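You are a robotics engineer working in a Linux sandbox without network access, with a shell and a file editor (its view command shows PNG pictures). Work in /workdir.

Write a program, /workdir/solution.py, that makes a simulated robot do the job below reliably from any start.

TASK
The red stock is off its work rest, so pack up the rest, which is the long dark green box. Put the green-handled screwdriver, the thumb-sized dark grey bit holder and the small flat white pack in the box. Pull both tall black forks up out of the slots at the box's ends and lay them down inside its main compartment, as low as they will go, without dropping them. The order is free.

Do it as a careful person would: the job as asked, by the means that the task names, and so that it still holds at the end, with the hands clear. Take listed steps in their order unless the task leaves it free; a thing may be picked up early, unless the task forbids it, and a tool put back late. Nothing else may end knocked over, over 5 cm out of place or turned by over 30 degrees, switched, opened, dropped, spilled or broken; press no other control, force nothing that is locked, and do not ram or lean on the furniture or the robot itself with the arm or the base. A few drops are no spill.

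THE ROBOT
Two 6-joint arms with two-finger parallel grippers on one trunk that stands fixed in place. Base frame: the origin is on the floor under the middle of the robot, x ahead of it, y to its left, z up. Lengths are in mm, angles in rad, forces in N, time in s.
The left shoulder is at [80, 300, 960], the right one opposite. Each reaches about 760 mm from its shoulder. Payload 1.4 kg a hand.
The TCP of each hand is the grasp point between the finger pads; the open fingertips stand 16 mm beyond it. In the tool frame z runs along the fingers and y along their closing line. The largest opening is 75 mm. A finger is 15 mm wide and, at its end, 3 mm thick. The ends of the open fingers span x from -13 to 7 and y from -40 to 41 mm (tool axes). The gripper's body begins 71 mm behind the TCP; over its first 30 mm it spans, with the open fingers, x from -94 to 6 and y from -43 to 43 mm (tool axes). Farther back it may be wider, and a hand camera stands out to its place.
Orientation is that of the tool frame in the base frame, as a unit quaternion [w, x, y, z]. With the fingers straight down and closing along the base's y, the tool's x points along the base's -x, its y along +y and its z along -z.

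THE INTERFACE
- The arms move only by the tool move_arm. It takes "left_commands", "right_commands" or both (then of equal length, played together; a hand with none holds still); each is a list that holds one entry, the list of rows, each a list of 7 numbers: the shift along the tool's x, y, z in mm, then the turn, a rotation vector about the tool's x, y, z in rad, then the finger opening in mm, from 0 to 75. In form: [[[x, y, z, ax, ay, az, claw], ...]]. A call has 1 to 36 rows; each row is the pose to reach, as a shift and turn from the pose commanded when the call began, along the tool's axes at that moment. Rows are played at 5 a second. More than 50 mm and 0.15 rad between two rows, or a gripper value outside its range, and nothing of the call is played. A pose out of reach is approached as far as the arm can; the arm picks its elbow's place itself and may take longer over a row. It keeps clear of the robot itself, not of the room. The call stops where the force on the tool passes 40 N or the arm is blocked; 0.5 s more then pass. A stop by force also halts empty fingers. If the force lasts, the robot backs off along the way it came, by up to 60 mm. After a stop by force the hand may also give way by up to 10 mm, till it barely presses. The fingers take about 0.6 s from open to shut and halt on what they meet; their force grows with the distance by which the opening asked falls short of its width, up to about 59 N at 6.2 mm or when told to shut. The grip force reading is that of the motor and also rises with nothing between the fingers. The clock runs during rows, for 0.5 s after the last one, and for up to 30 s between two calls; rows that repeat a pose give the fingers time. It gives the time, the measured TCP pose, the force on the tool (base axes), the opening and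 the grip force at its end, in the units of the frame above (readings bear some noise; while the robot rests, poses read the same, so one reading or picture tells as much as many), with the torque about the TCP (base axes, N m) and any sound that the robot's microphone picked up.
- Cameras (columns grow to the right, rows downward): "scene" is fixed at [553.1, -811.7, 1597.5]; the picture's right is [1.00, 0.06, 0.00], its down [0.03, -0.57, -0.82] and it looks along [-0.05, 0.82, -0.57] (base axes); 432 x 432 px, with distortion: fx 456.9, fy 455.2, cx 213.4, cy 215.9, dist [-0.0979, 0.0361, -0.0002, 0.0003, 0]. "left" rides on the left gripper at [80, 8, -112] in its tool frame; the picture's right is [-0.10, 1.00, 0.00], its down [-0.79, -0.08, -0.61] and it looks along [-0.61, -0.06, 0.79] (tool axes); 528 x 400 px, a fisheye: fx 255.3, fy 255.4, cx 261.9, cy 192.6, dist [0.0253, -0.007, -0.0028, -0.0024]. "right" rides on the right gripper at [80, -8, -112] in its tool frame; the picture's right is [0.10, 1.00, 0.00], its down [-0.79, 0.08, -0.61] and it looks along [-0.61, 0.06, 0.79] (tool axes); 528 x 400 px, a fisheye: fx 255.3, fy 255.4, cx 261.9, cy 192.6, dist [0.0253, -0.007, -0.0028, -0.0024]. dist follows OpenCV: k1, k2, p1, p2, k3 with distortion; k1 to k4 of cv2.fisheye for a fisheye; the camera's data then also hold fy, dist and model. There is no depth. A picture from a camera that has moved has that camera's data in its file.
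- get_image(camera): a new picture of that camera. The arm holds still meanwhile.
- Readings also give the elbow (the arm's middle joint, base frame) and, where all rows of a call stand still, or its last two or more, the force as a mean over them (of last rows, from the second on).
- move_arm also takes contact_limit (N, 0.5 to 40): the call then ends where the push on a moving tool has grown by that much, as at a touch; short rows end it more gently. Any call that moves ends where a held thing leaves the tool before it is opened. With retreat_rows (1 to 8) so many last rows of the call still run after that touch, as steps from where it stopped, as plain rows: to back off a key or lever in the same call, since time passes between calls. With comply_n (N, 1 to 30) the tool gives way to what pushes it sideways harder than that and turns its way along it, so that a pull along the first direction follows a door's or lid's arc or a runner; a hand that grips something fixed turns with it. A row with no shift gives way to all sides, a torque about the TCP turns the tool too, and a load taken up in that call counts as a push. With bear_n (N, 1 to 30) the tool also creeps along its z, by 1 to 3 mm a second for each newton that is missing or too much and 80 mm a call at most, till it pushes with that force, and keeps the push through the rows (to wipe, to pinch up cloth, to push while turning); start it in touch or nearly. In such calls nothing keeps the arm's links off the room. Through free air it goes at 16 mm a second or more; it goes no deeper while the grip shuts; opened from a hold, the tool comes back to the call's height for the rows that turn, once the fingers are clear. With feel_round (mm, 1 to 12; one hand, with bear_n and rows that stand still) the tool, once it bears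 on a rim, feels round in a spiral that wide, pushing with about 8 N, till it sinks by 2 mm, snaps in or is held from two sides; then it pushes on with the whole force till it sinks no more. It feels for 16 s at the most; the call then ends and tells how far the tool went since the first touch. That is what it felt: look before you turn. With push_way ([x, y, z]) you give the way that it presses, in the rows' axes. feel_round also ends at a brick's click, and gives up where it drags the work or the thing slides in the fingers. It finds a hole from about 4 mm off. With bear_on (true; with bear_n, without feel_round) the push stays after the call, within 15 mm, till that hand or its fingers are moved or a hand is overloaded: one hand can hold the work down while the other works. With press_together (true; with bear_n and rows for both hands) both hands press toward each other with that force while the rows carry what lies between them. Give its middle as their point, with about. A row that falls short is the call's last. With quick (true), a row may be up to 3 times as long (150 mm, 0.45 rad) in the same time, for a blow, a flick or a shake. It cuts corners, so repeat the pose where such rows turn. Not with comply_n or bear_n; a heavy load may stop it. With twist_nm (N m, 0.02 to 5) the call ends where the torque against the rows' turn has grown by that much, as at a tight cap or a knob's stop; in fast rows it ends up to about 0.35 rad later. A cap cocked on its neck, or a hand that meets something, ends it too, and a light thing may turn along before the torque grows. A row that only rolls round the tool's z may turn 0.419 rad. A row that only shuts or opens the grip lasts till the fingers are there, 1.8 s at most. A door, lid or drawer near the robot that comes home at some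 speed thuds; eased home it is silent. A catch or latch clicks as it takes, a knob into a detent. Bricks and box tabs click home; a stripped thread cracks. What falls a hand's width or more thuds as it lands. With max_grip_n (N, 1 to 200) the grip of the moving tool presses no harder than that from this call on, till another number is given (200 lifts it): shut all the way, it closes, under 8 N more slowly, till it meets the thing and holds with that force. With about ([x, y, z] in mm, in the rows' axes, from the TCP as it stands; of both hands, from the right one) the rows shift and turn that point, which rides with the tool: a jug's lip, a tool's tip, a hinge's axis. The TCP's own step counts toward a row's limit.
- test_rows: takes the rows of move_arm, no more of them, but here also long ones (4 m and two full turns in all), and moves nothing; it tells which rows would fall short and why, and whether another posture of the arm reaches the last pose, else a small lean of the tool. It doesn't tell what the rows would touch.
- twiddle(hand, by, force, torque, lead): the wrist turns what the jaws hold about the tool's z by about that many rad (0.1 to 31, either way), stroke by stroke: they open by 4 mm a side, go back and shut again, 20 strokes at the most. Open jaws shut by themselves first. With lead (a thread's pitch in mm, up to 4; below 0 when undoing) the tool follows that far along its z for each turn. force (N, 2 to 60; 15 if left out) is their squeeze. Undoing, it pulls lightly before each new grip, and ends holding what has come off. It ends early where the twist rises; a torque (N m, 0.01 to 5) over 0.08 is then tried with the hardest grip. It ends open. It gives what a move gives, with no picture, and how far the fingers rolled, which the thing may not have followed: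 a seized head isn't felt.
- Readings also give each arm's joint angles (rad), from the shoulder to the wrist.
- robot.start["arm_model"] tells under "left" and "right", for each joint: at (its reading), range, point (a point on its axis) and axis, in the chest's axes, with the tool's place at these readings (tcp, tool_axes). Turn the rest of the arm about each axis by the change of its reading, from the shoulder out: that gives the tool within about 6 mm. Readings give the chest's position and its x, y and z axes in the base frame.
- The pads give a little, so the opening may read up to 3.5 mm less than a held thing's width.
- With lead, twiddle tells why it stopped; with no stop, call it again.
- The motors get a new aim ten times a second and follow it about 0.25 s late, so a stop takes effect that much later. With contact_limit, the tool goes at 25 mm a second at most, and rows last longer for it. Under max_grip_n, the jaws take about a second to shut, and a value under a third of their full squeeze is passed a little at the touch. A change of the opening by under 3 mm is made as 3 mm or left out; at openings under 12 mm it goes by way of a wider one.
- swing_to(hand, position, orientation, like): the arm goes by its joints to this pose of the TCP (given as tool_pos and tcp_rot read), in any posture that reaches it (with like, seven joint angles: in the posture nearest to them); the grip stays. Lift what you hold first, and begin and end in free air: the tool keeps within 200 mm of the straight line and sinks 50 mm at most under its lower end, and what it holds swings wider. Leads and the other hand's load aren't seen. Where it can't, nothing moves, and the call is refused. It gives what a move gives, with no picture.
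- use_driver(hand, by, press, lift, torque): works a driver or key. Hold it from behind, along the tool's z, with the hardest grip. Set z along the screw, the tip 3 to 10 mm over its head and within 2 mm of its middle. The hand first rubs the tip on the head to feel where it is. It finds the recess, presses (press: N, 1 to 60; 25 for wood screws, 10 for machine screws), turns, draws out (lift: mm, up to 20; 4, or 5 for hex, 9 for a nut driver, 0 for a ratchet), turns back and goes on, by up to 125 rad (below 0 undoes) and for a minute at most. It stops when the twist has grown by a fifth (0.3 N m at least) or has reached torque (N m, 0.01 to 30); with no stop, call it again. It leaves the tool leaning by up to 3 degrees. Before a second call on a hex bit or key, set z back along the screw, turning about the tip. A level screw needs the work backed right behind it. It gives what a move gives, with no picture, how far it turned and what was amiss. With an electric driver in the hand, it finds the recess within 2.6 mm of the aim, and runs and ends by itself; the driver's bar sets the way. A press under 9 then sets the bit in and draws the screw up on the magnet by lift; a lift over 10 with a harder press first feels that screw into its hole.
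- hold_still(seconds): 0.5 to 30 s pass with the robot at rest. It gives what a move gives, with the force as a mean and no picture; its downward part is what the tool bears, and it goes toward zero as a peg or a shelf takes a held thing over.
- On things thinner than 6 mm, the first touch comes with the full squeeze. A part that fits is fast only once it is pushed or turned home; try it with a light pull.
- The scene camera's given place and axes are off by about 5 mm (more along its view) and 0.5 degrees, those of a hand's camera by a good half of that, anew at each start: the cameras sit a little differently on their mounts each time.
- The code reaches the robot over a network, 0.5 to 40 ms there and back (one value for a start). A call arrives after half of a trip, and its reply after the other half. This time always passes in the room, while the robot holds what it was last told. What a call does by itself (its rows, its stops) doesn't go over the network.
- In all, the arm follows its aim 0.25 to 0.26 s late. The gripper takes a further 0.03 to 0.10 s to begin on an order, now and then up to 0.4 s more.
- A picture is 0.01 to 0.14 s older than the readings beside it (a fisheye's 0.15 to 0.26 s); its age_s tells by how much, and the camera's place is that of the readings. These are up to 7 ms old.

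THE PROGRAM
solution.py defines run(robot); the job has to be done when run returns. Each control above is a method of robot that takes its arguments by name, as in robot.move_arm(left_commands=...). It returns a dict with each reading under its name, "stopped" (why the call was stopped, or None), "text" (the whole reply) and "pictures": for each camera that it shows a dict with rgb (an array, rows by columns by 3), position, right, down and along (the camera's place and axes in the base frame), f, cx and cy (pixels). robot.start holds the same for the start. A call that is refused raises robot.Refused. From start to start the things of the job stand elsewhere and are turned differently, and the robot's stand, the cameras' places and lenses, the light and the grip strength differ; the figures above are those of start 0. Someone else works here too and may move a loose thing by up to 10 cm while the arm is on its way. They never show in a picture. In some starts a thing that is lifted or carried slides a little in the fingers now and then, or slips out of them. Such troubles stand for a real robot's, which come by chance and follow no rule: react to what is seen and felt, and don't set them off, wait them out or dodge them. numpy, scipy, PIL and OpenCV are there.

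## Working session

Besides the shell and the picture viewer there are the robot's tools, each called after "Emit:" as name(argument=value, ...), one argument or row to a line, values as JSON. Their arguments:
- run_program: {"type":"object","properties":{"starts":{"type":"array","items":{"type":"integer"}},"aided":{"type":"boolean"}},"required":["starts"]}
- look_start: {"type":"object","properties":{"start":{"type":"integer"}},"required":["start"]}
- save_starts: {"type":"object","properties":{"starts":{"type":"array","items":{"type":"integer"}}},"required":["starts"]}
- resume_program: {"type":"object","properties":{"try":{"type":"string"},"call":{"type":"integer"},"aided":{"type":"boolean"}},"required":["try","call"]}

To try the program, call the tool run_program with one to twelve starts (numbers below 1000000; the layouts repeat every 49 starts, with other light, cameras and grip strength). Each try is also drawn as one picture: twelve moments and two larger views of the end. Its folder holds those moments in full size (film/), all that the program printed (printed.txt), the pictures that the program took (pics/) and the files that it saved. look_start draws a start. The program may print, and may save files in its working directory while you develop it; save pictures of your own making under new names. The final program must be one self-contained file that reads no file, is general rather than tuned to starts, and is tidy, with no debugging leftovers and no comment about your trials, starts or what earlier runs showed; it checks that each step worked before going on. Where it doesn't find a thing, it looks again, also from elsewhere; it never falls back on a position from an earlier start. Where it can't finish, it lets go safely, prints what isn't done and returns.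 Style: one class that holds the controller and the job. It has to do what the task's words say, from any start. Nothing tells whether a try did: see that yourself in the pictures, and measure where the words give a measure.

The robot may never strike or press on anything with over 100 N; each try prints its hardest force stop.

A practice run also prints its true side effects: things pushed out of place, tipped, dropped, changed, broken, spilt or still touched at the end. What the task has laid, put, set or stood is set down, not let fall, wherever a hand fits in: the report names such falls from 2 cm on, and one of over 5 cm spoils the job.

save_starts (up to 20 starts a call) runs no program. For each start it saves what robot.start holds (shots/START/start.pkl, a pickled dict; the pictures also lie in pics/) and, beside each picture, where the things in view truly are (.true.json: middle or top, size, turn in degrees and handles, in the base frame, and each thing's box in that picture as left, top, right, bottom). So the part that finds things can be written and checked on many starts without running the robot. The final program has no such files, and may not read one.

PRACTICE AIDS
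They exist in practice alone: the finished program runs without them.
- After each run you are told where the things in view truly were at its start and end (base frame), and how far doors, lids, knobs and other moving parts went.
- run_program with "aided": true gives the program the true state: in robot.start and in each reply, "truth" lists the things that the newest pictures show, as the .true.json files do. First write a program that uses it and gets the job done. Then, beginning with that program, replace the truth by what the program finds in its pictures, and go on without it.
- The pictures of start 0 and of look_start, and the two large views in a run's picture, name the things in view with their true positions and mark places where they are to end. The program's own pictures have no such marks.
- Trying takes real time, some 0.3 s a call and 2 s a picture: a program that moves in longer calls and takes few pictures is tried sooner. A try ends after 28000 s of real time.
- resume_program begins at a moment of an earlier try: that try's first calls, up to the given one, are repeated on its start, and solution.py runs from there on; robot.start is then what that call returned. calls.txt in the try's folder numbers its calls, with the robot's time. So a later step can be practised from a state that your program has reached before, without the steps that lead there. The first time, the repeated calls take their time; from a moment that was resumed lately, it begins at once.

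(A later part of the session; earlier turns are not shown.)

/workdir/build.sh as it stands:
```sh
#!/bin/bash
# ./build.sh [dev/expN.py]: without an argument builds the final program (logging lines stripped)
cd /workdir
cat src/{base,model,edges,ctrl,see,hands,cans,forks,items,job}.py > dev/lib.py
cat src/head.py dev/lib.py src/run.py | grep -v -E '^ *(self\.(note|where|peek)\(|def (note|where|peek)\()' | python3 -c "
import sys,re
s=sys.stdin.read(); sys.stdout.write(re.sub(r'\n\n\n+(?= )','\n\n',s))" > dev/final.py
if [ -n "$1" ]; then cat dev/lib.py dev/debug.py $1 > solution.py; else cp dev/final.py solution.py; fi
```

```bash
cd /workdir && cat src/see.py
```

```text
    # Seeing

    def look(self, camera):
        """A new picture with all that is needed to measure in it."""
        if camera in SIDE:
            self.call('hold_still', seconds=0.7)
        view = dict(self.call('get_image', camera=camera)['pictures'][camera], camera=camera, q=np.zeros(6))
        view['mount'] = shift(*view['position'])
        view['mount'][:3, :3] = Rotation.from_matrix(np.c_[view['right'], view['down'], view['along']]).as_matrix()
        if camera in SIDE:
            view['q'] = self.reading(camera)
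            view['mount'] = inv(fk(SIDE[camera], view['q'])) @ view['mount']
        return shaded(dict(view, mask=self.unhidden(view)))

    def eyes(self, views, error=None, play=0.0):
        """The true poses of the cameras that took the pictures."""
        errors = np.array([(error or self.error)[view['camera']] for view in views])
        side, q = np.array([SIDE.get(view['camera'], 0) for view in views]), np.array([view['q'] for view in views])
        tools = np.where(side[:, None, None], fk(side, q + sag(q) + errors[:, :6] + play), np.eye(4))
        return tools @ np.array([view['mount'] for view in views]) @ from_twist(errors[:, 6:])

    def unhidden(self, view):
        """The part of a picture that lies within the lens's circle and shows no part of the robot."""
        mask = np.zeros(view['rgb'].shape[:2], np.uint8)
        cv2.circle(mask, (int(view['cx']), int(view['cy'])), 288, 1, -1)
        to_eye = inv(self.eyes([view])[0])
        for hand in SIDE:
            for part in hand_parts(self.width(hand)):
                hide(view, mask, apply(to_eye @ self.pose(hand), part))
            for middle, radius in zip(apply(to_eye, self.balls(hand, self.joints(hand))), BALLS[:, 4]):
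                if middle[2] > 2 * radius:
                    size = 1.2 * view['f'] * radius / norm(middle)
                    cv2.circle(mask, project(view, middle).astype(int).tolist(), int(size), 0, -1)
        return cv2.erode(mask, np.ones((11, 11)), borderValue=0)

    def fit(self, views, pose, edges, freedom, reaches=(6, 3, 2), matches=None, slop=1):
        """A thing's pose refined on its edges, and the share of them that show.

        With rays matched between the pictures, the errors of arms and cameras are fitted as well."""
        known = np.concatenate(list(self.error.values()))
        spread = np.concatenate([np.array(freedom) + 1e-6, np.tile(slop * PLAY, len(views)), *CAMERAS.values()])
        spread = spread[:None if matches else -len(known)]

        def unpack(x):
            error = dict(zip(CAMERAS, (x[-len(known):] if matches else known).reshape(-1, 12)))
            return pose @ from_twist(x[:6]), self.eyes(views, error, x[6:6 + 6 * len(views)].reshape(-1, 6)), error

        def residuals(x):
            T, eyes, _ = unpack(x)
            misses = [0.5 * edge_miss((inv(eyes) @ T)[owners], *found)] if len(owners) else []
            return 255 * np.concatenate(misses + ([ray_miss(eyes[matches[0]], matches[1])] if matches else [[]]))

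        x, owners, expected = np.zeros(len(spread)), [], 1
        if matches:
            x = least_squares(residuals, x, spread, (16, 8, 4, 2, 1))
        for reach in reaches:
            T, eyes, _ = unpack(x)
            seen = [find_edges(view, inv(eye) @ T, edges, reach) for view, eye in zip(views, eyes)]
            owners = np.repeat(np.arange(len(views)), [len(rays) for _, rays, _ in seen])
            found = [np.concatenate([each[k] for each in seen]) for k in (0, 1)]
            expected = sum(each[2] for each in seen)
            if len(owners) < 10:
                return pose, 0.0
            x = least_squares(residuals, x, spread, (reach / 3, reach / 4))
        T, _, self.error = unpack(x)
        return T, (abs(residuals(x)[:len(owners)]) < 0.6).sum() / expected

    def hunt(self, views, seeds, edges, reach, spans=(1.5, 4), size=240):
        """The pose whose outline stands out best, within `reach` (x, y and turn) of one of the seeds."""
        seeds, to_eyes = np.reshape(seeds, (-1, 4, 4)), inv(self.eyes(views))

        def poses(X):
            return seeds[X[..., 0].astype(int)] @ shift(X[..., 1], X[..., 2]) @ turn('z', X[..., 3])

        def score(X):
            return sum(contrast(view, T @ poses(X), edges, spans) for view, T in zip(views, to_eyes))

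        return poses(search(score, [0, *np.negative(reach)], [len(seeds) - 0.01, *reach], size)[0])

    def locate(self, views, seeds, edges, reach, size, leading=None):
        """Hunts for a thing on a level top in the leading pictures, and fits it to all, either way round."""
        pose = self.hunt(views[:leading], seeds, edges[::2], reach, size=size)
        reach = 0.2 * np.ptp(edges[:, 0, 0]), 6, 0.2
        ends = [self.hunt(views[:leading], pose @ turn('z', yaw), edges, reach, size=80) for yaw in (0, np.pi)]
        fits = [self.fit(views, T, edges, (3, 3, 1, 0, 0, 0.1), (8, 4, 2), slop=4) for T in ends]
        return max(fits, key=lambda fit: fit[1])

    def clearest(self, views, spot):
        """The pictures, beginning with the one that shows most round a spot and from closest by."""
        def merit(view):
            ring = apply(inv(self.eyes([view])[0]) @ spot, lathe([(20, 20), (20, 50)])).reshape(-1, 3)
            return sample(view['mask'], project(view, ring)).mean() ** 3 / norm(ring[0])

        return sorted(views, key=merit, reverse=True)

    def rest_edges(self):
        forks = np.concatenate([BOX_EDGES[:0]] + [moved(T, SHAPES[name]['edges']) for name, T in self.standing.items()])
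        return np.r_[BOX_EDGES, forks[forks[:, 0, 2] > RIM + 5]]

    def find_box(self):
        """Finds the box roughly, anywhere on the bench ahead, from the scene camera."""
        views, edges = [self.look('scene')], self.rest_edges()
        self.box = self.hunt(views, shift(620, range(-300, 301, 100), BENCH), edges[::4], (200, 70, 0.4), (3, 8), 1000)
        self.box = self.hunt(views, self.box, edges[::2], (60, 60, 0.2), size=600)
        self.box, share = self.fit(views, self.box, edges, (10, 10, 0, 0, 0, 0.03), (4, 2))
        self.note('box', share, to_twist(self.box))
        if share < 0.2:
            raise RuntimeError('the box is not to be seen')

    def check_box(self, views, within=6.0):
        """Makes sure that the box is where it was; if it is not, finds it again."""
        edges = self.rest_edges()
        box, share = self.fit(views, self.box, edges, (5, 5, 0, 0, 0, 0.01))
        self.note('check box', share, to_twist(inv(self.box) @ box))
        if share < 0.3:
            other = self.hunt(views, self.box, edges[::3], (120, 120, 0.5), (2, 6), 600)
            other, better = self.fit(views, other, edges, (5, 5, 0, 0, 0, 0.02))
            box = other if better > share + 0.1 else box
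        if norm(apply(box - self.box, [[0, -250, 0], [0, 250, 0]])).max() > within:
            self.box = box
            raise RuntimeError('the box has moved')

    def vantage(self, hand, eye, target, room=35.0):
        """Brings a hand's camera close to `eye`, with `target` in the clear; both are in the box frame."""
        def score(q):
            T = fk(SIDE[hand], q)
            camera = inv(self.box) @ T @ shift(80, 0, -112)
            aim = unit(apply(inv(camera), [target])[:, 0]) @ unit(np.array([-0.25, 0, 1]))
            clear, slack = self.room(hand, T, 75.0)
            return (-norm(camera[:, :3, 3] - eye) - 900 * (1 - aim)
                    + 10 * np.minimum(clear - room, 0) + 30 * np.minimum(slack - 6, 0))

        q, _ = search(score, *(np.array([[-50, -30, 35, -80, 15, -112], [70, 80, 150, 80, 165, 112]]) * DEG))
        self.go(hand, fk(SIDE[hand], q), room)
        return self.look(hand)

    def calibrate(self):
        """Shows each hand's camera the room in unlike postures and fits the errors of arms and cameras."""
        views, points, pairs, rays = [], [], [], []

        def add(view):
            views.append(view)
            points.append(features(view))
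            for i, other in enumerate(points[:-1]):
                rays.extend(match(other, points[-1]))
                pairs.extend([(i, len(points) - 1)] * (len(rays) - len(pairs)))

        def fit(views, reaches):
            return self.fit(views, self.box, self.rest_edges(), (20, 20, 2, 0, 0, 0.05), reaches,
                            (np.array(pairs), np.array(rays)))

        for hand, side in SIDE.items():
            for posture in POSTURES:
                self.go(hand, fk(side, posture), 45)
                add(self.look(hand))
            fit(views, ())
            self.box = self.hunt(views, self.box, self.rest_edges()[::3], (50, 50, 0.05))
            for y in (20, 130):
                add(self.vantage(hand, (-180, side * y, 290), (0, side * (100 - 2 * y), 20), 45))
            self.park(hand)
        self.box, share = fit(views, (8, 5, 3, 2))
        self.note('cal', share, to_twist(self.box), {k: np.r_[e[:6] / DEG, e[6:9]] for k, e in self.error.items()})
        if share < 0.25:
            raise RuntimeError('the hands do not see the box well')
        scene, edges = self.look('scene'), self.rest_edges()
        seen = self.hunt([scene], self.box, edges[::2], (50, 50, 0.06))
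        seen, _ = self.fit([scene], seen, edges, (10, 10, 6, 0.01, 0.01, 0.03), (4, 3, 2))
        self.error['scene'][6:] = to_twist(inv(scene['mount']) @ self.box @ inv(seen) @ self.eyes([scene])[0])
        return views

    def find_cans(self, views):
        """Finds the cans in the box, the clearer one first, and hides it from the search for the other."""
        views = [dict(view, mask=view['mask'].copy()) for view in views]
        missing, seeds = set(CANS), self.box @ shift(0, range(-160, 161, 80), FLOOR)
        while missing:
            found = {}
            for name in missing:
                lying, edges = SHAPES[name]['lies'][0]
                pose, share = self.locate(views, seeds, edges, (80, 55, np.pi), 600)
                found[name] = share, pose @ lying
            name = max(found, key=lambda name: found[name][0])
            share, pose = found[name]
            if share < 0.15:
                break
            missing.remove(name)
            self.packed[name] = inv(self.box) @ pose
            for view, eye in zip(views, self.eyes(views)):
                hide(view, view['mask'], apply(inv(eye) @ pose, 1.15 * SHAPES[name]['outer']))
        self.note('cans', {k: (T[:3, 3], np.arctan2(T[1, 2], T[0, 2]) / DEG) for k, T in self.packed.items()})
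        self.map_box()

    def spots(self, views, dark, height):
        """Places on the strip, best first, where the pictures agree on something small, dark or pale, at a height."""
        points, total, count = apply(inv(self.box) @ self.site, np.insert(STRIP, 2, height, -1)), 0, 0.5
        for view, eye in zip(views, inv(self.box) @ self.eyes(views)):
            size = int(45 * view['f'] / eye[2, 3])
            blobs = cv2.morphologyEx(cv2.GaussianBlur(view['grey'], (0, 0), 0.8),
                                     cv2.MORPH_BLACKHAT if dark else cv2.MORPH_TOPHAT, np.ones((size, size)))
            local = apply(inv(eye), points)
            pixels = project(view, local)
            seen = sample(view['mask'], pixels) * (local[..., 2] > 0)
            for level, margin in ((height, -12), (RIM, 4)):
                x, y, _ = np.moveaxis(points + (eye[:3, 3] - points) * (level - height) / (eye[2, 3] - height), -1, 0)
                seen *= rounded(x, y, 134, 293, 50) > margin
            total, count = total + seen * np.tanh(sample(blobs, pixels) / (100 if dark else 40)), count + seen
        score = ndimage.gaussian_filter(total / count, 1.5)
        peaks = (score == ndimage.maximum_filter(score, 13)) & (score > 0.15)
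        peaks[:, [0, -1]] = False
        return self.site @ shift(*STRIP[peaks][np.argsort(-score[peaks])].T)

    def find_item(self, name, views):
        """A small thing's pose on the strip, however it lies, or None."""
        views, found = [shaded(view, green=4 * (name == 'screwdriver')) for view in views], [(0.4, None)]
        others = [block for thing, block in self.blocks.items() if thing in ITEMS]
        for k, (attitude, edges) in enumerate(SHAPES[name]['lies']):
            spots = self.spots(views, name != 'pack', attitude[2, 3] * (2 if name == 'pack' else 1))
            reach = 0.5 * np.ptp(edges[:, 0, 0]) + 4
            for spot in [T for T in spots if all(block_distance(*block, T[:3, 3]) > 8 for block in others)][:4]:
                pose, share = self.locate(self.clearest(views, spot), spot @ turn('z', np.arange(8) * np.pi / 4), edges,
                                          (reach, 16, 0.45), 320, 1)
                self.note('candidate', name, round(share, 2), (inv(self.box) @ spot)[:2, 3], to_twist(inv(self.box) @ pose) * [1, 1, 1, 57.3, 57.3, 57.3], attitude[:3, 2])
                if (inv(self.site) @ pose)[0, 3] > STRIP[..., 0].min() + 10:
                    found.append((share - 0.1 * (k > 0), pose @ attitude))
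        return max(found, key=lambda each: each[0])[1]

    def find_items(self, wanted):
        """Looks along the strip, from other places each time, for the small things not yet packed."""
        self.sweeps += 1
        views = []
        for y in np.arange(-290, 200, 140) + (0, 50, -50, 25)[self.sweeps % 4]:
            eye, target = apply(inv(self.box) @ self.site, [(-280, y, 270), (-220, y, 0)])
            hand = 'left' if self.site[1, 3] + y > 0 else 'right'
            self.park(OTHER[hand])
            views.append(self.vantage(hand, eye, target))
        self.park(hand)
        views.append(self.look('scene'))
        for name in ITEMS:
            self.lying.pop(name, None)
            self.blocks.pop(name, None)
        for name in ITEMS:
            pose = None if name in self.packed else self.find_item(name, views)
            if pose is not None:
                self.lying[name], self.blocks[name] = pose, bounds(name, pose)
        if wanted not in self.lying:
            raise RuntimeError('it is not to be seen on the bench')

    def refind(self, name, pose, view):
        """Where a small thing or a can shows from close by; it may seem a little off in any direction."""
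        attitude, edges = max(SHAPES[name]['lies'], key=lambda lie: lie[0][2, :3] @ pose[2, :3])
        views, before = [shaded(view, green=4 * (name == 'screwdriver'))], pose @ inv(attitude)
        if silhouette(views[0], inv(self.eyes(views)[0]) @ before, edges)[2].sum() < 10:
            return pose  # the hand itself hides it
        spin = 0.1 * (name == 'pack' or attitude[2, 2] < 0.5)
        reach = 16 if name in CANS else 8
        pose = self.hunt(views, before, edges, (reach, reach, spin), size=8 * reach)
        pose, share = self.fit(views, pose, edges, (3, 3, 1, 0, 0, spin), (4, 2))
        self.note('refind', name, share, to_twist(inv(before) @ pose) * [1, 1, 1, 57.3, 57.3, 57.3])
        if share < 0.25:
            raise RuntimeError('it is no longer where it was')
        sight = unit(pose[:3, 3] - self.eyes(views)[0, :3, 3])
        return shift(*sight * (sight @ (before - pose)[:3, 3])) @ pose @ attitude

    def look_after(self, name, reach):
        """Looks how a thing has come to lie in the box, within reach of where it should be. Tells whether it shows."""
        pose, shape, loose, views = self.packed[name], SHAPES[name], name in FORKS, []
        lies, middle = shape.get('green', shape['lies']), apply(pose, [[0, 0, FORK_MIDDLE * loose]])[0]
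        hand = min(SIDE, key=lambda hand: norm((inv(self.box) @ self.pose(hand))[:3, 3] - middle))
        level = FLOOR + FORK_THICK * (loose and all(fork in self.packed for fork in FORKS))
        seed = self.box @ shift(*pose[:2, 3], level) @ turn('z', np.arctan2(pose[1, 2], pose[0, 2]))

        def found(k):
            attitude, edges = lies[k]
            seen = self.hunt(views, seed @ shift(*-attitude[:2, 3]), edges[::2], reach, size=720 // len(lies))
            seen = self.hunt(views, seen, edges, (8, 6, 0.3), size=80)
            seen, share = self.fit(views, seen, edges, (3, 3, 3 * loose, 0.02 * loose, 0.05 * loose, 0.1), (4, 2))
            return share - 0.05 * (k > 0), inv(self.box) @ seen @ attitude

        share, seen = 0, pose
        for y in (20, 110):
            view = self.vantage(hand, (-120, middle[1] + SIDE[hand] * y, 260 + 30 * loose), middle)
            views.append(shaded(view, 0, 6) if 'green' in shape else view)
            share, seen = max((share, seen), *map(found, range(len(lies))), key=lambda each: each[0])
            self.note('look after', name, share, bounds(name, seen)[0][:3, 3], seen[:3, 2])
            self.where(name.replace('screw', '').replace(' fork', ' rest').replace('oil can', 'oil spray'))
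            if share > 0.4:
                break
        shows = share > (0.15 if name in ITEMS else 0.22)
        if shows and (share > 0.4 or not loose):
            self.packed[name] = seen
        self.map_box()
        return shows
```

```bash
cd /workdir && cat src/items.py src/job.py src/hands.py dev/t63.py dev/exp6.py
```

```text
    # The small things

    def plan_item(self, hand, name, pose, room, place=None):
        """Chooses a place on the box's floor where the hand gets low enough, unless a place is given, and the grasp,
        unless the thing is held already."""
        points, swollen = SHAPES[name]['outer'], ndimage.maximum_filter(self.ground, 5)
        attitude = shift(*-pose[:3, 3]) @ pose
        lowest = FLOOR - apply(attitude, points)[:, 2].min()
        upright, grasp = abs(pose[2, 2]) > 0.7, self.held.get(hand, (name, None))[1]
        level = np.arctan2(*pose[1::-1, 0 if upright else 2])
        stride = np.pi / 2 if name == 'pack' else 1e-3 if upright else np.pi

        def poses(X):
            heading, pitch, lean, along, depth, x, y, yaw, tilt_x, tilt_y, fall = X.T
            yaw = yaw * np.sign(heading)
            heading = level + stride * np.floor(heading / stride)
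            tool = turn('z', heading) @ turn('x', lean * (stride == np.pi)) @ turn('y', -pitch) @ DOWN
            held = shift(z=along) @ inv(attitude) @ tool @ shift(3, 0, -depth)
            held = held if grasp is None else grasp + 0 * held
            rest = turn('x', tilt_x) @ turn('y', tilt_y) @ turn('z', yaw - heading) @ attitude
            rest[:, :3, 3] = np.c_[x, y, FLOOR + fall - apply(rest, points)[..., 2].min(1)]
            return held, rest if place is None else place + 0 * rest, np.ptp(held[:, :3, 1] @ points.T, axis=1)

        def score(X):
            held, rest, width = poses(X)
            value = fitness(*self.room(hand, self.box @ rest @ held, width + 14, skip=['strip', name]))
            if grasp is None:
                value += fitness(*self.room(hand, pose @ held, width + 26, skip=['strip', name]))
                value -= 0.1 * abs(X[:, 3]) + 0.5 * X[:, 4]
            spots = apply(rest, points)
            under = swollen[cells(spots)]
            value -= 2 * np.maximum(under - spots[..., 2], 0).max(1) + 40 * (under > 30).mean(1)
            if place is None and name == 'screwdriver':
                # Short of the far wall it has to roll there, so the lower finger should make a ramp for it.
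                short = np.maximum(70 - spots[:, points[:, 2] < 50, 0].min(1), 0)
                value -= short * (0.3 + 2.5 * np.maximum(0.4 - (rest @ held)[:, ::2, 1].prod(1), 0))
            tipped = abs(np.arcsin(0.999 * rest[:, 2, 2]) - np.arcsin(0.999 * attitude[2, 2]))
            return value - (rest[:, 2, 3] - lowest) - 20 * tipped

        low, high = np.array([(-2 * np.pi, 2 * np.pi), (-1.1, 1.1), (-0.5, 0.5), ITEMS[name], (0, 7), *room,
                              (-0.3, 2.6), (-0.8, 0.8), (-0.8, 0.8), (1, 28)]).T
        X, value = search(score, low, high, 320, 50)
        held, rest, width = (each[0] for each in poses(X[None]))
        self.note('item', name, hand, value, X * [57.3, 57.3, 57.3, 1, 1, 1, 1, 57.3, 57.3, 57.3, 1])
        return {'hand': hand, 'rest': rest, 'grasp': held, 'width': width, 'value': value}

    def choose_item_plan(self, name, pose):
        """The first good plan over the rooms and hands, or else the best one."""
        holder, plans = self.holder(name), []
        for room in ROOMS[name]:
            between_y = pose[1, 3] + 2 * (self.box[1, 3] + np.mean(room[1]))
            for hand in [holder] if holder else sorted(SIDE, key=lambda hand: -SIDE[hand] * between_y):
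                plans.append(self.plan_item(hand, name, pose, room))
                if plans[-1]['value'] > -19:
                    return plans[-1]
            if max(plan['value'] for plan in plans) > -30:
                break
        return max(plans, key=lambda plan: plan['value'])

    def relay_spot(self, name):
        """A thing's pose when it is moved along the bench, unturned, to a free spot that both arms reach."""
        pose = self.lying[name]
        x = self.site[0, 3] - 215
        places = [shift(x - pose[0, 3], y - pose[1, 3], 1) @ pose for y in (-40, 0, -80, 40, -120, 80)]
        others = [block for thing, block in self.blocks.items() if thing in ITEMS and thing != name]
        return max(places, key=lambda T: min([70] + [block_distance(*block, T[:3, 3]) for block in others]))

    def move_item(self, name, plan):
        hand = plan['hand']
        if plan['value'] < -110:
            raise RuntimeError('no hand can carry it there')
        if not self.holder(name):
            self.park(OTHER[hand])
            self.take(hand, name, self.lying[name], plan['grasp'], plan['width'] + 26,
                      lambda views: self.refind(name, self.lying[name], views[0]))
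            del self.blocks[name]
            self.withdraw(hand)
        self.lower(hand, self.box @ plan['rest'] @ plan['grasp'], 14)
        self.release(hand, plan['width'] + 14)
        self.follow(hand, self.pose(hand) @ shift(z=[-12]))

    def pack_item(self, name):
        if name not in self.lying:
            self.find_items(name)
        pose, spot = self.lying[name], self.relay_spot(name)
        plan = self.choose_item_plan(name, pose)
        if (plan['value'] < -35 and not self.holder(name) and abs(pose[1, 3]) > 125
                and self.choose_item_plan(name, spot)['value'] > plan['value'] + 10):
            hand = 'left' if pose[1, 3] > 0 else 'right'
            self.move_item(name, self.plan_item(hand, name, pose, ANYWHERE, inv(self.box) @ spot))
            self.blocks[name] = bounds(name, spot)
            self.withdraw(hand)
            self.find_items(name)
            plan = self.choose_item_plan(name, self.lying[name])
        self.move_item(name, plan)
        self.packed[name] = plan['rest']
        self.map_box()
        self.withdraw(plan['hand'])

    # The job

    def survey(self):
        """Finds the box, calibrates the arms and finds what is kept in the box."""
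        self.find_box()
        self.blocks = {'strip': (self.box @ shift(-220), np.array([85, 400, 55])),
                       'left end': (self.box @ shift(0, 700), np.array([300, 350, 100])),
                       'right end': (self.box @ shift(0, -750), np.array([300, 350, 100]))}
        for hand in SIDE:
            self.grip(hand, 75)
            self.play(hand, [shift(-15, 0, max(BENCH + 110 - self.pose(hand)[2, 3], 0)) @ self.pose(hand)])
        self.park('right')
        views = self.calibrate()
        self.site = self.box
        self.find_cans([view for view, eye in zip(views, inv(self.box) @ self.eyes(views)) if eye[0, 3] > -340])
        self.kept = dict(self.packed)

    def recover(self):
        """Gets both hands into free air after a step has failed, and forgets where loose things were seen."""
        for hand in sorted(SIDE, key=lambda hand: hand in self.held):
            name = self.held.get(hand, [None])[0]
            self.blocks.pop(name, None)
            if name in CANS:
                self.release(hand, 75)
            if self.room(hand, self.pose(hand), self.width(hand), self.load(hand))[0] < 15:
                self.withdraw(hand, 2)
            if hand not in self.held:
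                self.park(hand)
                self.grip(hand, 75)
        self.lying = {name: pose for name, pose in self.lying.items() if self.holder(name)}

    def find_fallen(self, name):
        """Looks whether what has slipped out of the fingers is back in its slot, or has come to lie in the box."""
        pose, reach = self.fallen[name], (100, 100, np.pi)
        guesses = [pose] if rounded(*pose[:2, 3], 133, 292, 50) < 0 else []
        if name in FORKS:
            if self.in_slot(name):
                return
            del self.standing[name]
            guesses = [rests[costs.argmin()] for rests, costs in (self.resting_places(name, way) for way in (1, -1))]
            reach = 40, 60, 0.3
        for guess in guesses:
            self.packed[name] = guess
            if self.look_after(name, reach):
                return
            del self.packed[name]
            self.map_box()

    def pack(self, name):
        if name in self.fallen:
            self.find_fallen(name)
        if name not in self.packed:
            (self.pack_item if name in ITEMS else self.pack_fork)(name)
            if not self.look_after(name, REACH[name]):
                print(f'{name}: it was set down in the box, but does not show there')
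            elif apply(self.packed[name], SHAPES[name]['outer'])[:, 2].max() > RIM:
                print(f'{name}: it is in the box, but not all below the rim')

    def attempt(self, what, step, tries):
        for k in range(tries):
            try:
                if k:
                    self.recover()
                step()
                return True
            except (RuntimeError, self.robot.Refused, ValueError, cv2.error) as trouble:
                print(f'{what}: {trouble}')
        return False

    def run(self):
        names = [*ITEMS, *FORKS]
        if self.attempt('survey', self.survey, 3):
            self.attempt('making room', self.make_room, 4)
            for name in names:
                if not self.attempt(name, lambda: self.pack(name), 6) and self.holder(name):
                    if not self.attempt(name, lambda: self.set_aside(name), 3):
                        break
            for hand in SIDE:
                self.attempt(f'{hand} arm', lambda: self.park(hand), 3)
        left_out = [name for name in names if name not in self.packed]
        print('Not packed: ' + ', '.join(left_out) if left_out else 'All is packed.')

    # Taking and putting

    def holder(self, name):
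        return next((hand for hand, (thing, _) in self.held.items() if thing == name), None)

    def approach(self, hand, target, opening):
        """Goes to where the way into a tight place begins, and gives that way."""
        way = self.way_out(hand, target, opening)[::-1]
        self.go(hand, way[0])
        return way

    def withdraw(self, hand, least=4):
        self.follow(hand, self.way_out(hand, self.pose(hand), self.width(hand), least)[1:], give_up=40)

    def take(self, hand, name, pose, grasp, opening, locate):
        """Closes a hand on a thing, after a last look at it from close by."""
        self.grip(hand, opening)
        way = self.approach(hand, pose @ grasp, opening)
        views = [self.look(hand), self.look('scene')]
        self.check_box(views[1:], 10)
        seen = locate(views)
        way = seen @ inv(pose) @ way
        if norm((way[-1] - pose @ grasp)[:3, 3]) > 12:
            raise RuntimeError('it is no longer where it was')
        if not self.follow(hand, way[1:]) or self.settle(hand, way[-1], tries=5) > 7:
            raise RuntimeError('the hand does not get to it')
        width = self.grip(hand, 0, max_grip_n=200 if name in FORKS else 30)
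        if not -6 < width - np.ptp(SHAPES[name]['outer'] @ grasp[:3, 1]) < 3:
            self.grip(hand, opening)
            raise RuntimeError('the fingers did not close on it')
        self.held[hand] = name, grasp
        self.fallen.pop(name, None)

    def lower(self, hand, target, within):
        """Brings a held thing down into the box, once it is seen that the box is still there."""
        name, way = self.held[hand][0], self.approach(hand, target, self.width(hand))
        views = [self.look(hand), self.look('scene')]
        self.check_hold(hand)
        self.check_box(views)
        if name in FORKS and self.locate_held(hand, views) > 8:
            raise RuntimeError('it has slid in the fingers')
        self.follow(hand, way[1:])
        miss = self.settle(hand, way[-1])
        self.check_hold(hand)
        self.note('lowered', miss)
        if miss > within + 8 * self.snags[name]:
            self.snags[name] += 1
            raise RuntimeError('something is in the way in the box')

    def release(self, hand, opening):
        """Eases the grip, so that the thing settles between the fingers, then opens. Tells where the thing is."""
        pose = self.pose(hand) @ inv(self.held.pop(hand)[1])
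        self.follow(hand, self.pose(hand)[None], self.width(hand) + 4)
        self.grip(hand, opening)
        return pose

    def set_aside(self, name):
        """Puts what could not be packed down on a free part of the bench, as flat as the hand allows."""
        hand = self.holder(name)
        load, opening = self.load(hand), self.width(hand) + 20

        def poses(X):
            T = self.site @ shift(*X[:, :2].T) @ turn('z', X[:, 2]) @ turn('y', X[:, 3]) @ DOWN @ turn('z', X[:, 4])
            return shift(z=self.box[2, 3] - apply(T, load)[..., 2].min(1)) @ T

        def score(X):
            points = apply(poses(X), load)
            to_edge = apply(inv(self.site), points)[..., 0] - STRIP[..., 0].min()
            clear = np.minimum(self.distance(points + [0, 0, 20], ['strip']) - 10, to_edge).min(1)
            return (fitness(*self.room(hand, poses(X), opening, skip=['strip'])) + fitness(clear, 9)
                    - points[..., 2].max(1) + self.box[2, 3])

        X, _ = search(score, (-330, -300, -1.5, -1.5, -2), (-150, 200, 1.5, 0.3, 2), 240, 30)
        self.note('aside', _, X)
        way = self.approach(hand, poses(X[None])[0], opening)
        self.follow(hand, way[1:])
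        self.settle(hand, way[-1])
        self.blocks[name] = bounds(name, self.release(hand, opening))
        self.withdraw(hand)
"""replay: poses of degreaser and screwdriver from an unaided run's pictures, with the calibration of the debug repeat; then the wide fork's plans"""
import sys, pickle, json, copy
from PIL import Image
exec(open('/workdir/dev/lib.py').read())
np.set_printoptions(precision=1, suppress=True, linewidth=220)
class P(Packer):
    def note(self, name, *v):
        if name in ('release','look after'): print('  #', name, *v)
def state_before(folder, word):
    x=pickle.load(open(folder+'/log.pkl','rb')); n=pickle.load(open(folder+'/notes.pkl','rb'))
    i=[e[0] for e in n['release'] if e[1]==word][0]
    class R: start=x[i][2] if 'time' in x[i][2] else x[i][3]['last']
    p=P(R); p.__dict__.update(copy.deepcopy(x[i+1][3]['own'])); p.state=x[i][3]['last']; p.map_box()
    return p,x
def view_of(p,x,f,hand):
    ref=next(r['pictures'][hand] for n,a,r,o in x if n=='get_image' and a['camera']==hand)
    o=next(o for n,a,r,o in x if n=='get_image' and a['camera']==hand)
    def M(v):
        T=shift(*v['position']); T[:3,:3]=Rotation.from_matrix(np.c_[v['right'],v['down'],v['along']]).as_matrix(); return T
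    mount=inv(fk(SIDE[hand],np.array(o['last'][hand+'_joint angles'])[JOINTS]))@M(ref)
    v=json.load(open(f+'.json')); v['rgb']=np.array(Image.open(f+'.png').convert('RGB'))
    q=ik(SIDE[hand],M(v)@inv(mount)); keep=p.state
    p.state=dict(keep); a=np.zeros(7); a[JOINTS]=q; p.state[hand+'_joint angles']=a; p.state[hand+'_grip_width']=v.get('w',40)
    v.update(camera=hand,q=q,mount=mount); v=shaded(dict(v,mask=p.unhidden(v))); p.state=keep
    return v
if __name__=='__main__':
    s=sys.argv[1]; p,x=state_before('/workdir/runs/030_start'+s,'wide fork')
    for name,pics,reach in (('degreaser',sys.argv[2].split(','),(15,30,.4)),('screwdriver',sys.argv[3].split(','),REACH['screwdriver'])):
        vs=[view_of(p,x,'/workdir/runs/029_start%s/pics/%s_left'%(s,k),'left') for k in pics]
        it=iter(vs+vs); p.vantage=lambda *a,**k: next(it)
        print(name,'repeat:',p.packed[name][:3,3],p.packed[name][:3,2])
        if name=='screwdriver' and len(sys.argv)>4: p.packed[name]=shift(*p.packed[name][:3,3]+[-20,float(sys.argv[4]),0])@shift(*-p.packed[name][:3,3])@p.packed[name]
        p.look_after(name,reach)
    print('short',-apply(p.packed['degreaser'], SHAPES['degreaser']['dense'])[:, 1].min())
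    for way in (1,-1):
        places=p.resting_places('wide fork',way)
        print(way,[(int(T[0,3]+100*T[0,2]),int(T[2,3]+100*T[2,2]),int(c)) for T,c in zip(*places)])
        for hand in SIDE: p.plan_release(hand,'wide fork',places)


RESUME, SKIP = [], 0


def run(robot):
    p = Debug(robot)
    try:
        if robot.start['time'] > 1:
            p.restore(SKIP)
            p.survey = lambda: None
        p.run()
    except Exception:
        print(traceback.format_exc()[-700:])
    builtins.print('tops', [(p.truth(n) or {}).get('foot_top_z') for n in ('wide rest', 'narrow rest')], '%.0f s real' % (time.time() - p.clock))
    p.dump()
```

```bash
cd /workdir && cat src/ctrl.py && cat src/head.py src/run.py
```

```text
# Likely errors: of the joint readings and of a camera on its mount, and the joints' play from move to move.
ERROR = np.r_[np.array([1.5, 1.5, 1.5, 3, 3, 4]) * DEG, 2.5, 2.5, 3.5, 0.005, 0.005, 0.005]
CAMERAS = {'left': ERROR, 'right': ERROR, 'scene': 2 * ERROR}
PLAY = np.array([0.15, 0.1, 0.1, 0.15, 0.15, 0.15]) * DEG
FRICTION = np.array([0.15, 0.45, 0.28, 0.25, 0.22, 0.27]) * DEG
GRAZE = 7.5  # bench and floor count as this much lower, since a fingertip may graze them
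STIFFNESS = np.array([80, 80, 80, 10, 10, 10]) * 1000.0


def sag(q):
    """How far the shoulder gives beyond its reading under the arm's weight."""
    reach = UPPER * np.sin(q[..., 1]) + FORE * np.sin(q[..., 1] + q[..., 2] - BEND)
    return (reach[..., None] - 300) * [0, 0.0015 * DEG, 0, 0, 0, 0]


class Packer:
    """Calibrates the arms on what the hands see, then packs the rest."""

    def __init__(self, robot):
        self.robot, self.state = robot, robot.start
        self.error = {camera: np.zeros(12) for camera in CAMERAS}
        self.lag = {hand: np.zeros(6) for hand in SIDE}  # how far friction makes each joint trail its command
        self.lead = {hand: np.zeros(6) for hand in SIDE}  # how far each is commanded ahead to bear the load
        self.opening = {hand: 75.0 for hand in SIDE}
        self.held = {}  # by hand: the name of what it holds and the tool's pose in that thing's frame
        self.box = self.site = np.eye(4)  # where the box is, and where it was at first
        self.standing = dict(SLOTS)  # the forks still in their slots, in the box frame
        self.blocks = {}  # other obstacles by name: pose and half sizes
        self.lying = {}  # the small things that were seen on the bench
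        self.packed = {}  # the things that lie in the box, in its frame
        self.kept = {}  # where the cans lay in it at first
        self.fallen = {}  # where things were when they slipped out of the fingers, in its frame
        self.snags = Counter()  # how often each thing was held back on its way down
        self.sweeps = -1
        self.map_box()

    def note(self, *a): pass
    def peek(self, *a): pass
    def where(self, *a): pass

    # Moving

    def call(self, name, **arguments):
        reply = getattr(self.robot, name)(**arguments)
        if 'time' in reply:
            self.state = reply
        return reply

    def reading(self, hand):
        return np.array(self.state[hand + '_joint angles'])[JOINTS]

    def joints(self, hand):
        q = self.reading(hand)
        return q + sag(q) + self.error[hand][:6]

    def pose(self, hand):
        return fk(SIDE[hand], self.joints(hand))

    def width(self, hand):
        return self.state[hand + '_grip_width']

    def load(self, hand):
        """Points of the held thing in the tool frame."""
        if hand not in self.held:
            return np.zeros((0, 3))
        name, grasp = self.held[hand]
        return apply(inv(grasp), SHAPES[name]['outer'])

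    def droop(self, hand, q):
        """How far the joints give under the weight of a held fork."""
        name, grasp = self.held.get(hand, (None, None))
        if name not in FORKS:
            return 0 * q
        middle = apply(inv(grasp), [[0, 0, FORK_MIDDLE]])
        up, down = (apply(fk(SIDE[hand], q[:, None] + step * np.eye(6)), middle)[..., 0, 2] for step in (0.005, -0.005))
        return FORK_WEIGHT * 100 * (up - down) / STIFFNESS

    def play(self, hand, path, opening=None, pace=30.0):
        """Follows true tool poses at `pace` mm a row, easing in and out. Tells whether it ran to the end."""
        side = SIDE[hand]
        path = np.concatenate([self.pose(hand)[None], path])
        steps = to_twist(inv(path[:-1]) @ path[1:])
        lengths = np.maximum(norm(steps[:, :3]), 300 * norm(steps[:, 3:]))
        marks = np.r_[0, np.cumsum(lengths + 1e-6)]
        count = int(np.ceil(1.4 * marks[-1] / pace))
        t = np.minimum(np.arange(count + 2) / count, 1)
        t -= 0.3 * np.sin(2 * np.pi * t) / (2 * np.pi)
        at = np.minimum(np.interp(t * marks[-1], marks, np.arange(len(marks))), len(steps) - 1e-9)
        q = ik(side, path[at.astype(int)] @ from_twist(steps[at.astype(int)] * (at % 1)[:, None]))
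        if self.slack(hand, q).min() < min(self.slack(hand, q[0]), 0) - 8:
            raise RuntimeError(f'the {hand} arm does not reach that far')
        leads = self.droop(hand, q)
        leads += (1 - t[:, None]) * (self.lead[hand] - leads[0])
        q = q - sag(q) - self.error[hand][:6]
        lags = [self.lag[hand]]
        for step in np.diff(q, axis=0):
            lags.append(np.clip(lags[-1] + step, -FRICTION, FRICTION))
        poses = fk(side, q + lags + leads)
        openings = self.opening[hand] + t * (0 if opening is None else opening - self.opening[hand])
        for part in np.array_split(np.arange(1, len(t)), (len(t) + 34) // 36):
            rows = np.c_[to_twist(inv(poses[part[0] - 1]) @ poses[part]), openings[part].clip(0, 75)]
            reply = self.call('move_arm', **{hand + '_commands': [rows.tolist()]})
            last = part[-1]
            self.lag[hand] = np.clip(q[last] + lags[last] - self.reading(hand), -FRICTION, FRICTION)
            self.lead[hand], self.opening[hand] = leads[last], openings[last]
            if reply['stopped'] or 'out of reach' in reply['text']:
                self.call('hold_still', seconds=1.0)
                return False
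        return True

    def miss(self, hand, target):
        """How far the tool is from a pose; a degree counts as a millimetre."""
        return norm(to_twist(inv(self.pose(hand)) @ target) / [1, 1, 1, DEG, DEG, DEG])

    def follow(self, hand, path, opening=None, pace=8.0, give_up=14.0):
        """Goes through poses one by one, each from where the soft joints have got to, unless it is held back."""
        openings = np.linspace(self.opening[hand], self.opening[hand] if opening is None else opening, len(path) + 1)
        for T, opening in zip(path, openings[1:]):
            self.play(hand, T[None], opening, pace)
            self.check_hold(hand)
            if self.settle(hand, T, give_up, 1) > give_up:
                return False
        return True

    def settle(self, hand, target, within=2.5, tries=3):
        """Corrects what friction has left, asking less from try to try and ending at a stop. Tells what remains."""
        for k in range(tries):
            if self.miss(hand, target) > within + k:
                if not self.play(hand, between(self.pose(hand), target, 4)[2:3], pace=8):
                    break
        return self.miss(hand, target)

    def grip(self, hand, opening, **limits):
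        self.opening[hand] = min(float(opening), 75.0)
        self.call('move_arm', **{hand + '_commands': [[[0.0] * 6 + [self.opening[hand]]] * 3]}, **limits)
        return self.width(hand)

    def go(self, hand, target, room=20.0, pace=40.0):
        """Goes round all obstacles to a pose in free air."""
        for _ in range(3):
            way = self.route(hand, self.joints(hand), ik(SIDE[hand], target), room)
            if way is None:
                self.withdraw(hand)
                continue
            arrived = self.play(hand, fk(SIDE[hand], way), pace=pace)
            self.check_hold(hand)
            if arrived:
                return
        raise RuntimeError(f'the {hand} arm does not get through')

    def check_hold(self, hand):
        if hand in self.held and self.width(hand) < 4:
            name, grasp = self.held.pop(hand)
            self.fallen[name] = inv(self.box) @ self.pose(hand) @ inv(grasp)
            if name in FORKS:
                self.standing[name] = SLOTS[name]  # until it is seen not to have dropped back
            raise RuntimeError('it slipped out of the fingers')

    def park(self, hand):
        if abs(self.joints(hand) - PARKED).max() > 0.2:
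            self.go(hand, fk(SIDE[hand], PARKED))

    # Keeping clear

    def map_box(self, without=None):
        self.ground, undersides = height_map({name: pose for name, pose in self.packed.items() if name != without})
        self.field = distance_field(self.ground - GRAZE * (self.ground == FLOOR), undersides)

    def distance(self, points, skip=()):
        """How far points are from the bench and from all obstacles but those named."""
        above = points[..., 2] - self.box[2, 3] + GRAZE
        d = np.minimum(field_distance(self.field, apply(inv(self.box), points)), above)
        forks = {name: bounds(name, self.box @ pose) for name, pose in self.standing.items()}
        for name, block in {**forks, **self.blocks}.items():
            if name not in skip:
                d = np.minimum(d, block_distance(*block, points))
        return d

    def balls(self, hand, q):
        """Middles of the balls that cover the arm, the wrist and the camera."""
        frames = np.stack(links(SIDE[hand], q), -3)[..., BALLS[:, 0].astype(int), :, :]
        return apply(frames, BALLS[:, None, 1:4])[..., 0, :]

    def slack(self, hand, q):
        """Degrees that the tightest joint has left; an almost straight elbow counts as its limit."""
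        q = q - self.error[hand][:6]
        left = np.minimum(q - RANGE[:, 0], RANGE[:, 1] - q)
        return np.minimum(left.min(-1), q[..., 2] - BEND - 14 * DEG) / DEG

    def room(self, hand, T, opening, load=None, skip=()):
        """Clearance of the arm, and of its load, at tool poses, and the slack of its joints."""
        q = ik(SIDE[hand], T)
        points = np.concatenate(hand_parts(opening) + ([] if load is None else [load]), -2)
        d = np.concatenate([self.distance(apply(T, points), skip),
                            self.distance(self.balls(hand, q), skip) - BALLS[:, 4]], -1)
        return d.min(-1) + np.minimum(d, 0).sum(-1), self.slack(hand, q)

    def way_out(self, hand, start, opening, least=5):
        """Tool poses from a tight place into free air; each step is chosen for the room that lies ahead."""
        path, load, ahead = [start], self.load(hand), np.array([0.5, 1, 2, 3])[:, None, None]

        def steps(X):
            return np.concatenate([12 * unit(X[..., :3]), X[..., 3:]], -1)

        def score(X):
            clear, slack = self.room(hand, path[-1] @ from_twist(ahead * steps(X)), opening, load, ['strip'])
            up_and_back = unit(X[:, :3]) @ (path[-1][2, :3] - [0, 0, 1])
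            return ((np.minimum(slack - 5, 0) - 10 * np.exp(-clear / 10)).sum(0) + 2 * up_and_back
                    - 10 * norm(X[:, 3:]))

        def free(T):
            lowest = apply(inv(self.box) @ T, np.r_[[[0, 0, 16]], load])[:, 2].min()
            return self.room(hand, T, opening, load)[0] > 22 and (lowest > RIM or len(path) > 10)

        while len(path) <= least or not free(path[-1]):
            if len(path) > 25:
                raise RuntimeError(f'there is no free way for the {hand} hand')
            limit = np.repeat([1, 0.06], 3)
            path.append(path[-1] @ from_twist(steps(search(score, -limit, limit, 48, 7)[0])))

    def route(self, hand, start, goal, room):
        """Joint angles along a short way that keeps clear of the things and of the robot itself, or None."""
        others = self.balls(OTHER[hand], self.joints(OTHER[hand]))
        own, load = BALLS[:, 0] < 2, self.load(hand)
        opening = self.width(hand)

        def clearance(q):
            T, balls = fk(SIDE[hand], q), self.balls(hand, q)
            outer = np.concatenate([apply(T, np.r_[PALM[::6], [[0, 0, 16]], load[::3]]), balls[:, BALLS[:, 0] == 3]], 1)
            to_own = norm(outer[:, :, None] - balls[:, None, own]) - BALLS[own, 4]
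            to_other = norm(outer[:, :, None] - others) - BALLS[:, 4] - 40
            return np.min([self.room(hand, T, opening, load)[0], to_own.min((1, 2)), to_other.min((1, 2)),
                           outer[..., 0].min(1) - 120], 0)

        def length(a, b):
            return norm((b - a) * [450, 450, 400, 250, 200, 120])

        ends = clearance(np.array([start, goal])) - 2

        def leg(a, b):
            return np.linspace(a, b, int(length(a, b) / 12) + 2)[1:]

        def free(q):
            need = np.minimum(room, np.minimum(ends[0] + 0.15 * length(q, start), ends[1] + 0.15 * length(q, goal)))
            return all((clearance(q[k]) >= need[k]).all() for k in (slice(None, None, 5), slice(None)))

        if free(leg(start, goal)):
            return leg(start, goal)
        vias = start + CHANCE.uniform(-0.2, 1.2, (1500, 1)) * (goal - start)
        detours = CHANCE.normal([0, -0.5, 0, 0, 0, 0], [0.4, 0.4, 0.5, 0.5, 0.3, 0.5], (1500, 6))
        vias += CHANCE.random((1500, 1)) * detours
        vias = vias[self.slack(hand, vias) > 4]
        vias = vias[clearance(vias) > room]
        trees = [[start]], [[goal]]  # chains of vias that can be reached from either end
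        for via in vias[np.argsort(length(start, vias) + length(vias, goal))]:
            for tree in trees:
                for chain in (tree[0], min(tree, key=lambda chain: length(chain[-1], via))):
                    if free(leg(chain[-1], via)):
                        tree.append(chain + [via])
                        break
            out, back = (tree[-1] for tree in trees)
            if out[-1] is back[-1]:
                chain = out + back[-2::-1]
                return np.concatenate([leg(a, b) for a, b in zip(chain, chain[1:])])
        return None
"""Packs up the work rest: the three small things and both forks go into its box.

The arms are soft and read their poses some degrees off, so they are first calibrated on what their cameras see.
The two cans in the box are shifted a little to make room. Then the small things are set down along the walls, and the
forks are pulled and laid flat, one on the other. Every step is checked, and tried again after a new look if it failed.

Lengths are in mm and angles in rad; poses are 4 x 4 matrices.
"""


def run(robot):
    Packer(robot).run()
```

```bash
cd /workdir && ./build.sh && md5sum solution.py && time python3 dev/t63.py 865305 221 297,301 -40; cat src/base.py | sed -n 1,153p
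```

```text
aa7d7de4bdcd29020608784cb9b1f8c2  solution.py
degreaser repeat: [16.2 37.3 38. ] [ 1.   0.2 -0. ]
  # look after degreaser 0.7121212121212122 [15.4 36.5 38. ] [1.  0.2 0. ]
screwdriver repeat: [ 88.8 -85.8  24.5] [ 0.1  1.  -0. ]
  # look after screwdriver 0.4 [ 84.1 -50.9  24.5] [0.2 1.  0. ]
  # look after screwdriver 0.48333333333333334 [ 82.9 -53.   24.5] [ 0.3  1.  -0. ]
short 3.961004828469754
1 [(0, 24, 25), (5, 34, 33), (10, 36, 37), (14, 36, 39), (20, 37, 40), (25, 37, 40), (29, 38, 41), (35, 39, 42), (40, 40, 43), (45, 41, 48)]
  # release wide fork left 1.0 -96.18582180660164 [  0.3 149.7  33.9  13.5  41.8  19.2 -19.2  18.4 -13.2] [[   0.  -120.    24.5]]
  # release wide fork right 1.0 -104.02589659485326 [ 8.7 43.8 30.7  4.4 40.4  6.1  4.  16.3  4.2] [[  40.  -117.5   40.6]]
-1 [(0, 24, 27), (5, 34, 34), (10, 36, 38), (15, 37, 39), (20, 37, 39), (25, 37, 40), (30, 38, 40), (35, 39, 40), (40, 40, 42), (45, 41, 47)]
  # release wide fork left -1.0 -408.0298406498421 [  2.1 127.   42.   -5.5  38.9  24.4 -17.   20.4 -22.8] [[  10.  -102.5   36.1]]
  # release wide fork right -1.0 -91.52265249908113 [ 7.8 97.1 25.1 -0.2 42.   4.   8.8 21.1  8.9] [[  35.  -107.5   39.5]]
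from collections import Counter

import cv2
import numpy as np
from scipy import ndimage
from scipy.spatial.transform import Rotation

SIDE = {'left': 1, 'right': -1}
OTHER = {'left': 'right', 'right': 'left'}
JOINTS = [0, 1, 3, 4, 5, 6]
RANGE = np.array([[-2.583, 3.019], [-1.536, 2.059], [0.035, 3.054],
                  [-1.536, 1.536], [0.035, 3.107], [-2.059, 2.059]])
UPPER, FORE, BEND = 264.0, np.hypot(245, 60), np.arctan2(60, 245)
DEG = np.pi / 180
BENCH = 900.0
CHANCE = np.random.default_rng(0)


def shift(x=0.0, y=0.0, z=0.0):
    """Translations as 4 x 4 matrices; like all helpers here it takes arrays too."""
    p = np.stack(np.broadcast_arrays(x, y, z), -1)
    T = np.tile(np.eye(4), p.shape[:-1] + (1, 1))
    T[..., :3, 3] = p
    return T


def turn(axis, angle):
    i, j = {'x': (1, 2), 'y': (2, 0), 'z': (0, 1)}[axis]
    T = np.tile(np.eye(4), np.shape(angle) + (1, 1))
    T[..., i, i] = T[..., j, j] = np.cos(angle)
    T[..., j, i], T[..., i, j] = np.sin(angle), -np.sin(angle)
    return T


def from_twist(v):
    """A pose from a shift and a rotation vector."""
    v = np.asarray(v, float)
    T = shift(v[..., 0], v[..., 1], v[..., 2])
    T[..., :3, :3] = Rotation.from_rotvec(v[..., 3:].reshape(-1, 3)).as_matrix().reshape(T[..., :3, :3].shape)
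    return T


def to_twist(T):
    spin = Rotation.from_matrix(T[..., :3, :3].reshape(-1, 3, 3)).as_rotvec()
    return np.concatenate([T[..., :3, 3], spin.reshape(T[..., :3, 3].shape)], -1)


def apply(T, points):
    return np.asarray(points) @ np.swapaxes(T[..., :3, :3], -1, -2) + T[..., None, :3, 3]


def dot(a, b):
    return np.einsum('...i,...i', a, b)


def norm(v):
    return np.sqrt(dot(v, v))


def unit(v):
    return v / np.maximum(norm(v), 1e-9)[..., None]


inv = np.linalg.inv
DOWN = turn('y', np.pi)


def links(side, q):
    """Frames of upper arm, forearm, wrist and tool for the six joint angles."""
    q = np.moveaxis(np.asarray(q, float), -1, 0)
    upper = shift(60, 300 * side, 960) @ turn('z', -side * q[0]) @ shift(20) @ turn('y', q[1])
    fore = upper @ shift(z=UPPER) @ turn('y', q[2] - np.pi / 2)
    wrist = fore @ shift(245, 0, 60) @ turn('y', q[3] - np.pi / 2)
    tool = wrist @ shift(z=-74) @ turn('x', side * (q[4] - np.pi / 2)) @ turn('z', side * q[5])
    return upper, fore, wrist, tool @ DOWN @ shift(44, 0, 166.3)


def fk(side, q):
    return links(side, q)[-1]


def ik(side, T):
    """Joint angles for tool poses; where the arm is too short, the elbow comes out overstretched."""
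    W = shift(-60, -300 * side, -960) @ T @ shift(-44, 0, -166.3) @ DOWN
    yaw = np.arctan2(W[..., 1, 3], W[..., 0, 3])
    W = turn('z', -yaw) @ W
    swing = np.arcsin(np.clip(-W[..., 1, 2], -1, 1))
    pitch = np.arctan2(W[..., 0, 2], W[..., 2, 2])
    roll = np.arctan2(W[..., 1, 0], W[..., 1, 1])
    r, z = W[..., 0, 3] - 20 + 74 * np.sin(pitch), W[..., 2, 3] + 74 * np.cos(pitch)
    c = (r * r + z * z - UPPER ** 2 - FORE ** 2) / (2 * UPPER * FORE)
    elbow = np.arccos(np.clip(c, -1, 1)) - np.sqrt(np.maximum(c - 1, 0))
    lean = np.arctan2(r, z) - np.arctan2(FORE * np.sin(elbow), UPPER + FORE * np.cos(elbow))
    nod = (pitch - lean - elbow - BEND + 2 * np.pi) % (2 * np.pi) - np.pi
    return np.stack([-side * yaw, lean, elbow + BEND, nod, np.pi / 2 + side * swing, side * roll], -1)


def project(picture, points):
    """Pixels of points given in the camera's frame."""
    k = picture['dist']
    x, y, z = np.moveaxis(points, -1, 0)
    if picture['model'] == 'fisheye':
        r = np.maximum(np.hypot(x, y), 1e-9)
        a = np.arctan2(r, z)
        gain = a * np.polyval([k[3], k[2], k[1], k[0], 1], a * a) / r
    else:
        z = np.maximum(z, 1e-3)
        gain = np.polyval([k[1], k[0], 1], np.minimum((x * x + y * y) / z ** 2, 2)) / z
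    return np.stack([picture['f'] * gain * x + picture['cx'], picture['fy'] * gain * y + picture['cy']], -1)


def unproject(picture, pixels):
    """Unit rays of pixels in the camera's frame."""
    k = picture['dist']
    xy = (np.asarray(pixels, float) - [picture['cx'], picture['cy']]) / [picture['f'], picture['fy']]
    d = a = np.maximum(norm(xy)[..., None], 1e-9)
    fisheye = picture['model'] == 'fisheye'
    for _ in range(8):
        a = d / np.polyval([k[3], k[2], k[1], k[0], 1] if fisheye else [k[1], k[0], 1], a * a)
    a = a if fisheye else np.arctan(a)
    return np.concatenate([xy / d * np.sin(a), np.cos(a)], -1)


def between(A, B, count):
    """Poses on the straight way from A to B, both included."""
    t = np.linspace(0, 1, count).reshape((-1,) + (1,) * (np.broadcast(A, B).ndim - 1))
    return A @ from_twist(t * to_twist(inv(A) @ B))


def search(score, low, high, size=240, rounds=14):
    """The parameters within bounds that score best, and their score. In each slice of the first parameter's range
    a swarm starts from the best of many random tries, and learns from round to round where to go and how to spread."""
    low, span = np.array(low, float), np.subtract(high, low)
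    count, swarms = len(low), max(size // 40, 1)
    weights = np.log((size // swarms // 4 + 0.5) / np.arange(1, size // swarms // 4 + 1))
    weights /= weights.sum()
    tried = CHANCE.random((4 * size, count))
    tried[:, 0] = np.linspace(0, 1, len(tried))
    scores = score(low + span * tried)
    middles = tried[[part[scores[part].argmax()] for part in np.array_split(np.arange(len(tried)), swarms)]]
    best = scores.max(), tried[scores.argmax()]
    spreads = np.eye(count) * (0.3 * len(tried) ** (-1 / np.count_nonzero(span))) ** 2
    for _ in range(rounds):
        steps = CHANCE.normal(size=(swarms, size // swarms, count)) @ np.swapaxes(np.linalg.cholesky(spreads), -1, -2)
        tried = np.clip(middles[:, None] + steps, 0, 1)
        scores = score(low + span * tried.reshape(-1, count))
        if scores.max() > best[0]:
            best = scores.max(), tried.reshape(-1, count)[scores.argmax()]
        ranks = np.argsort(-scores.reshape(swarms, -1))[:, :len(weights), None]
        steps = np.take_along_axis(tried, ranks, 1) - middles[:, None]
        middles = middles + weights @ steps
        spreads = 0.7 * spreads + 0.3 * (np.swapaxes(steps, 1, 2) * weights) @ steps + 1e-9 * np.eye(count)
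    return low + span * best[1], best[0]
real	0m29.923s
user	0m28.745s
sys	0m1.480s
```

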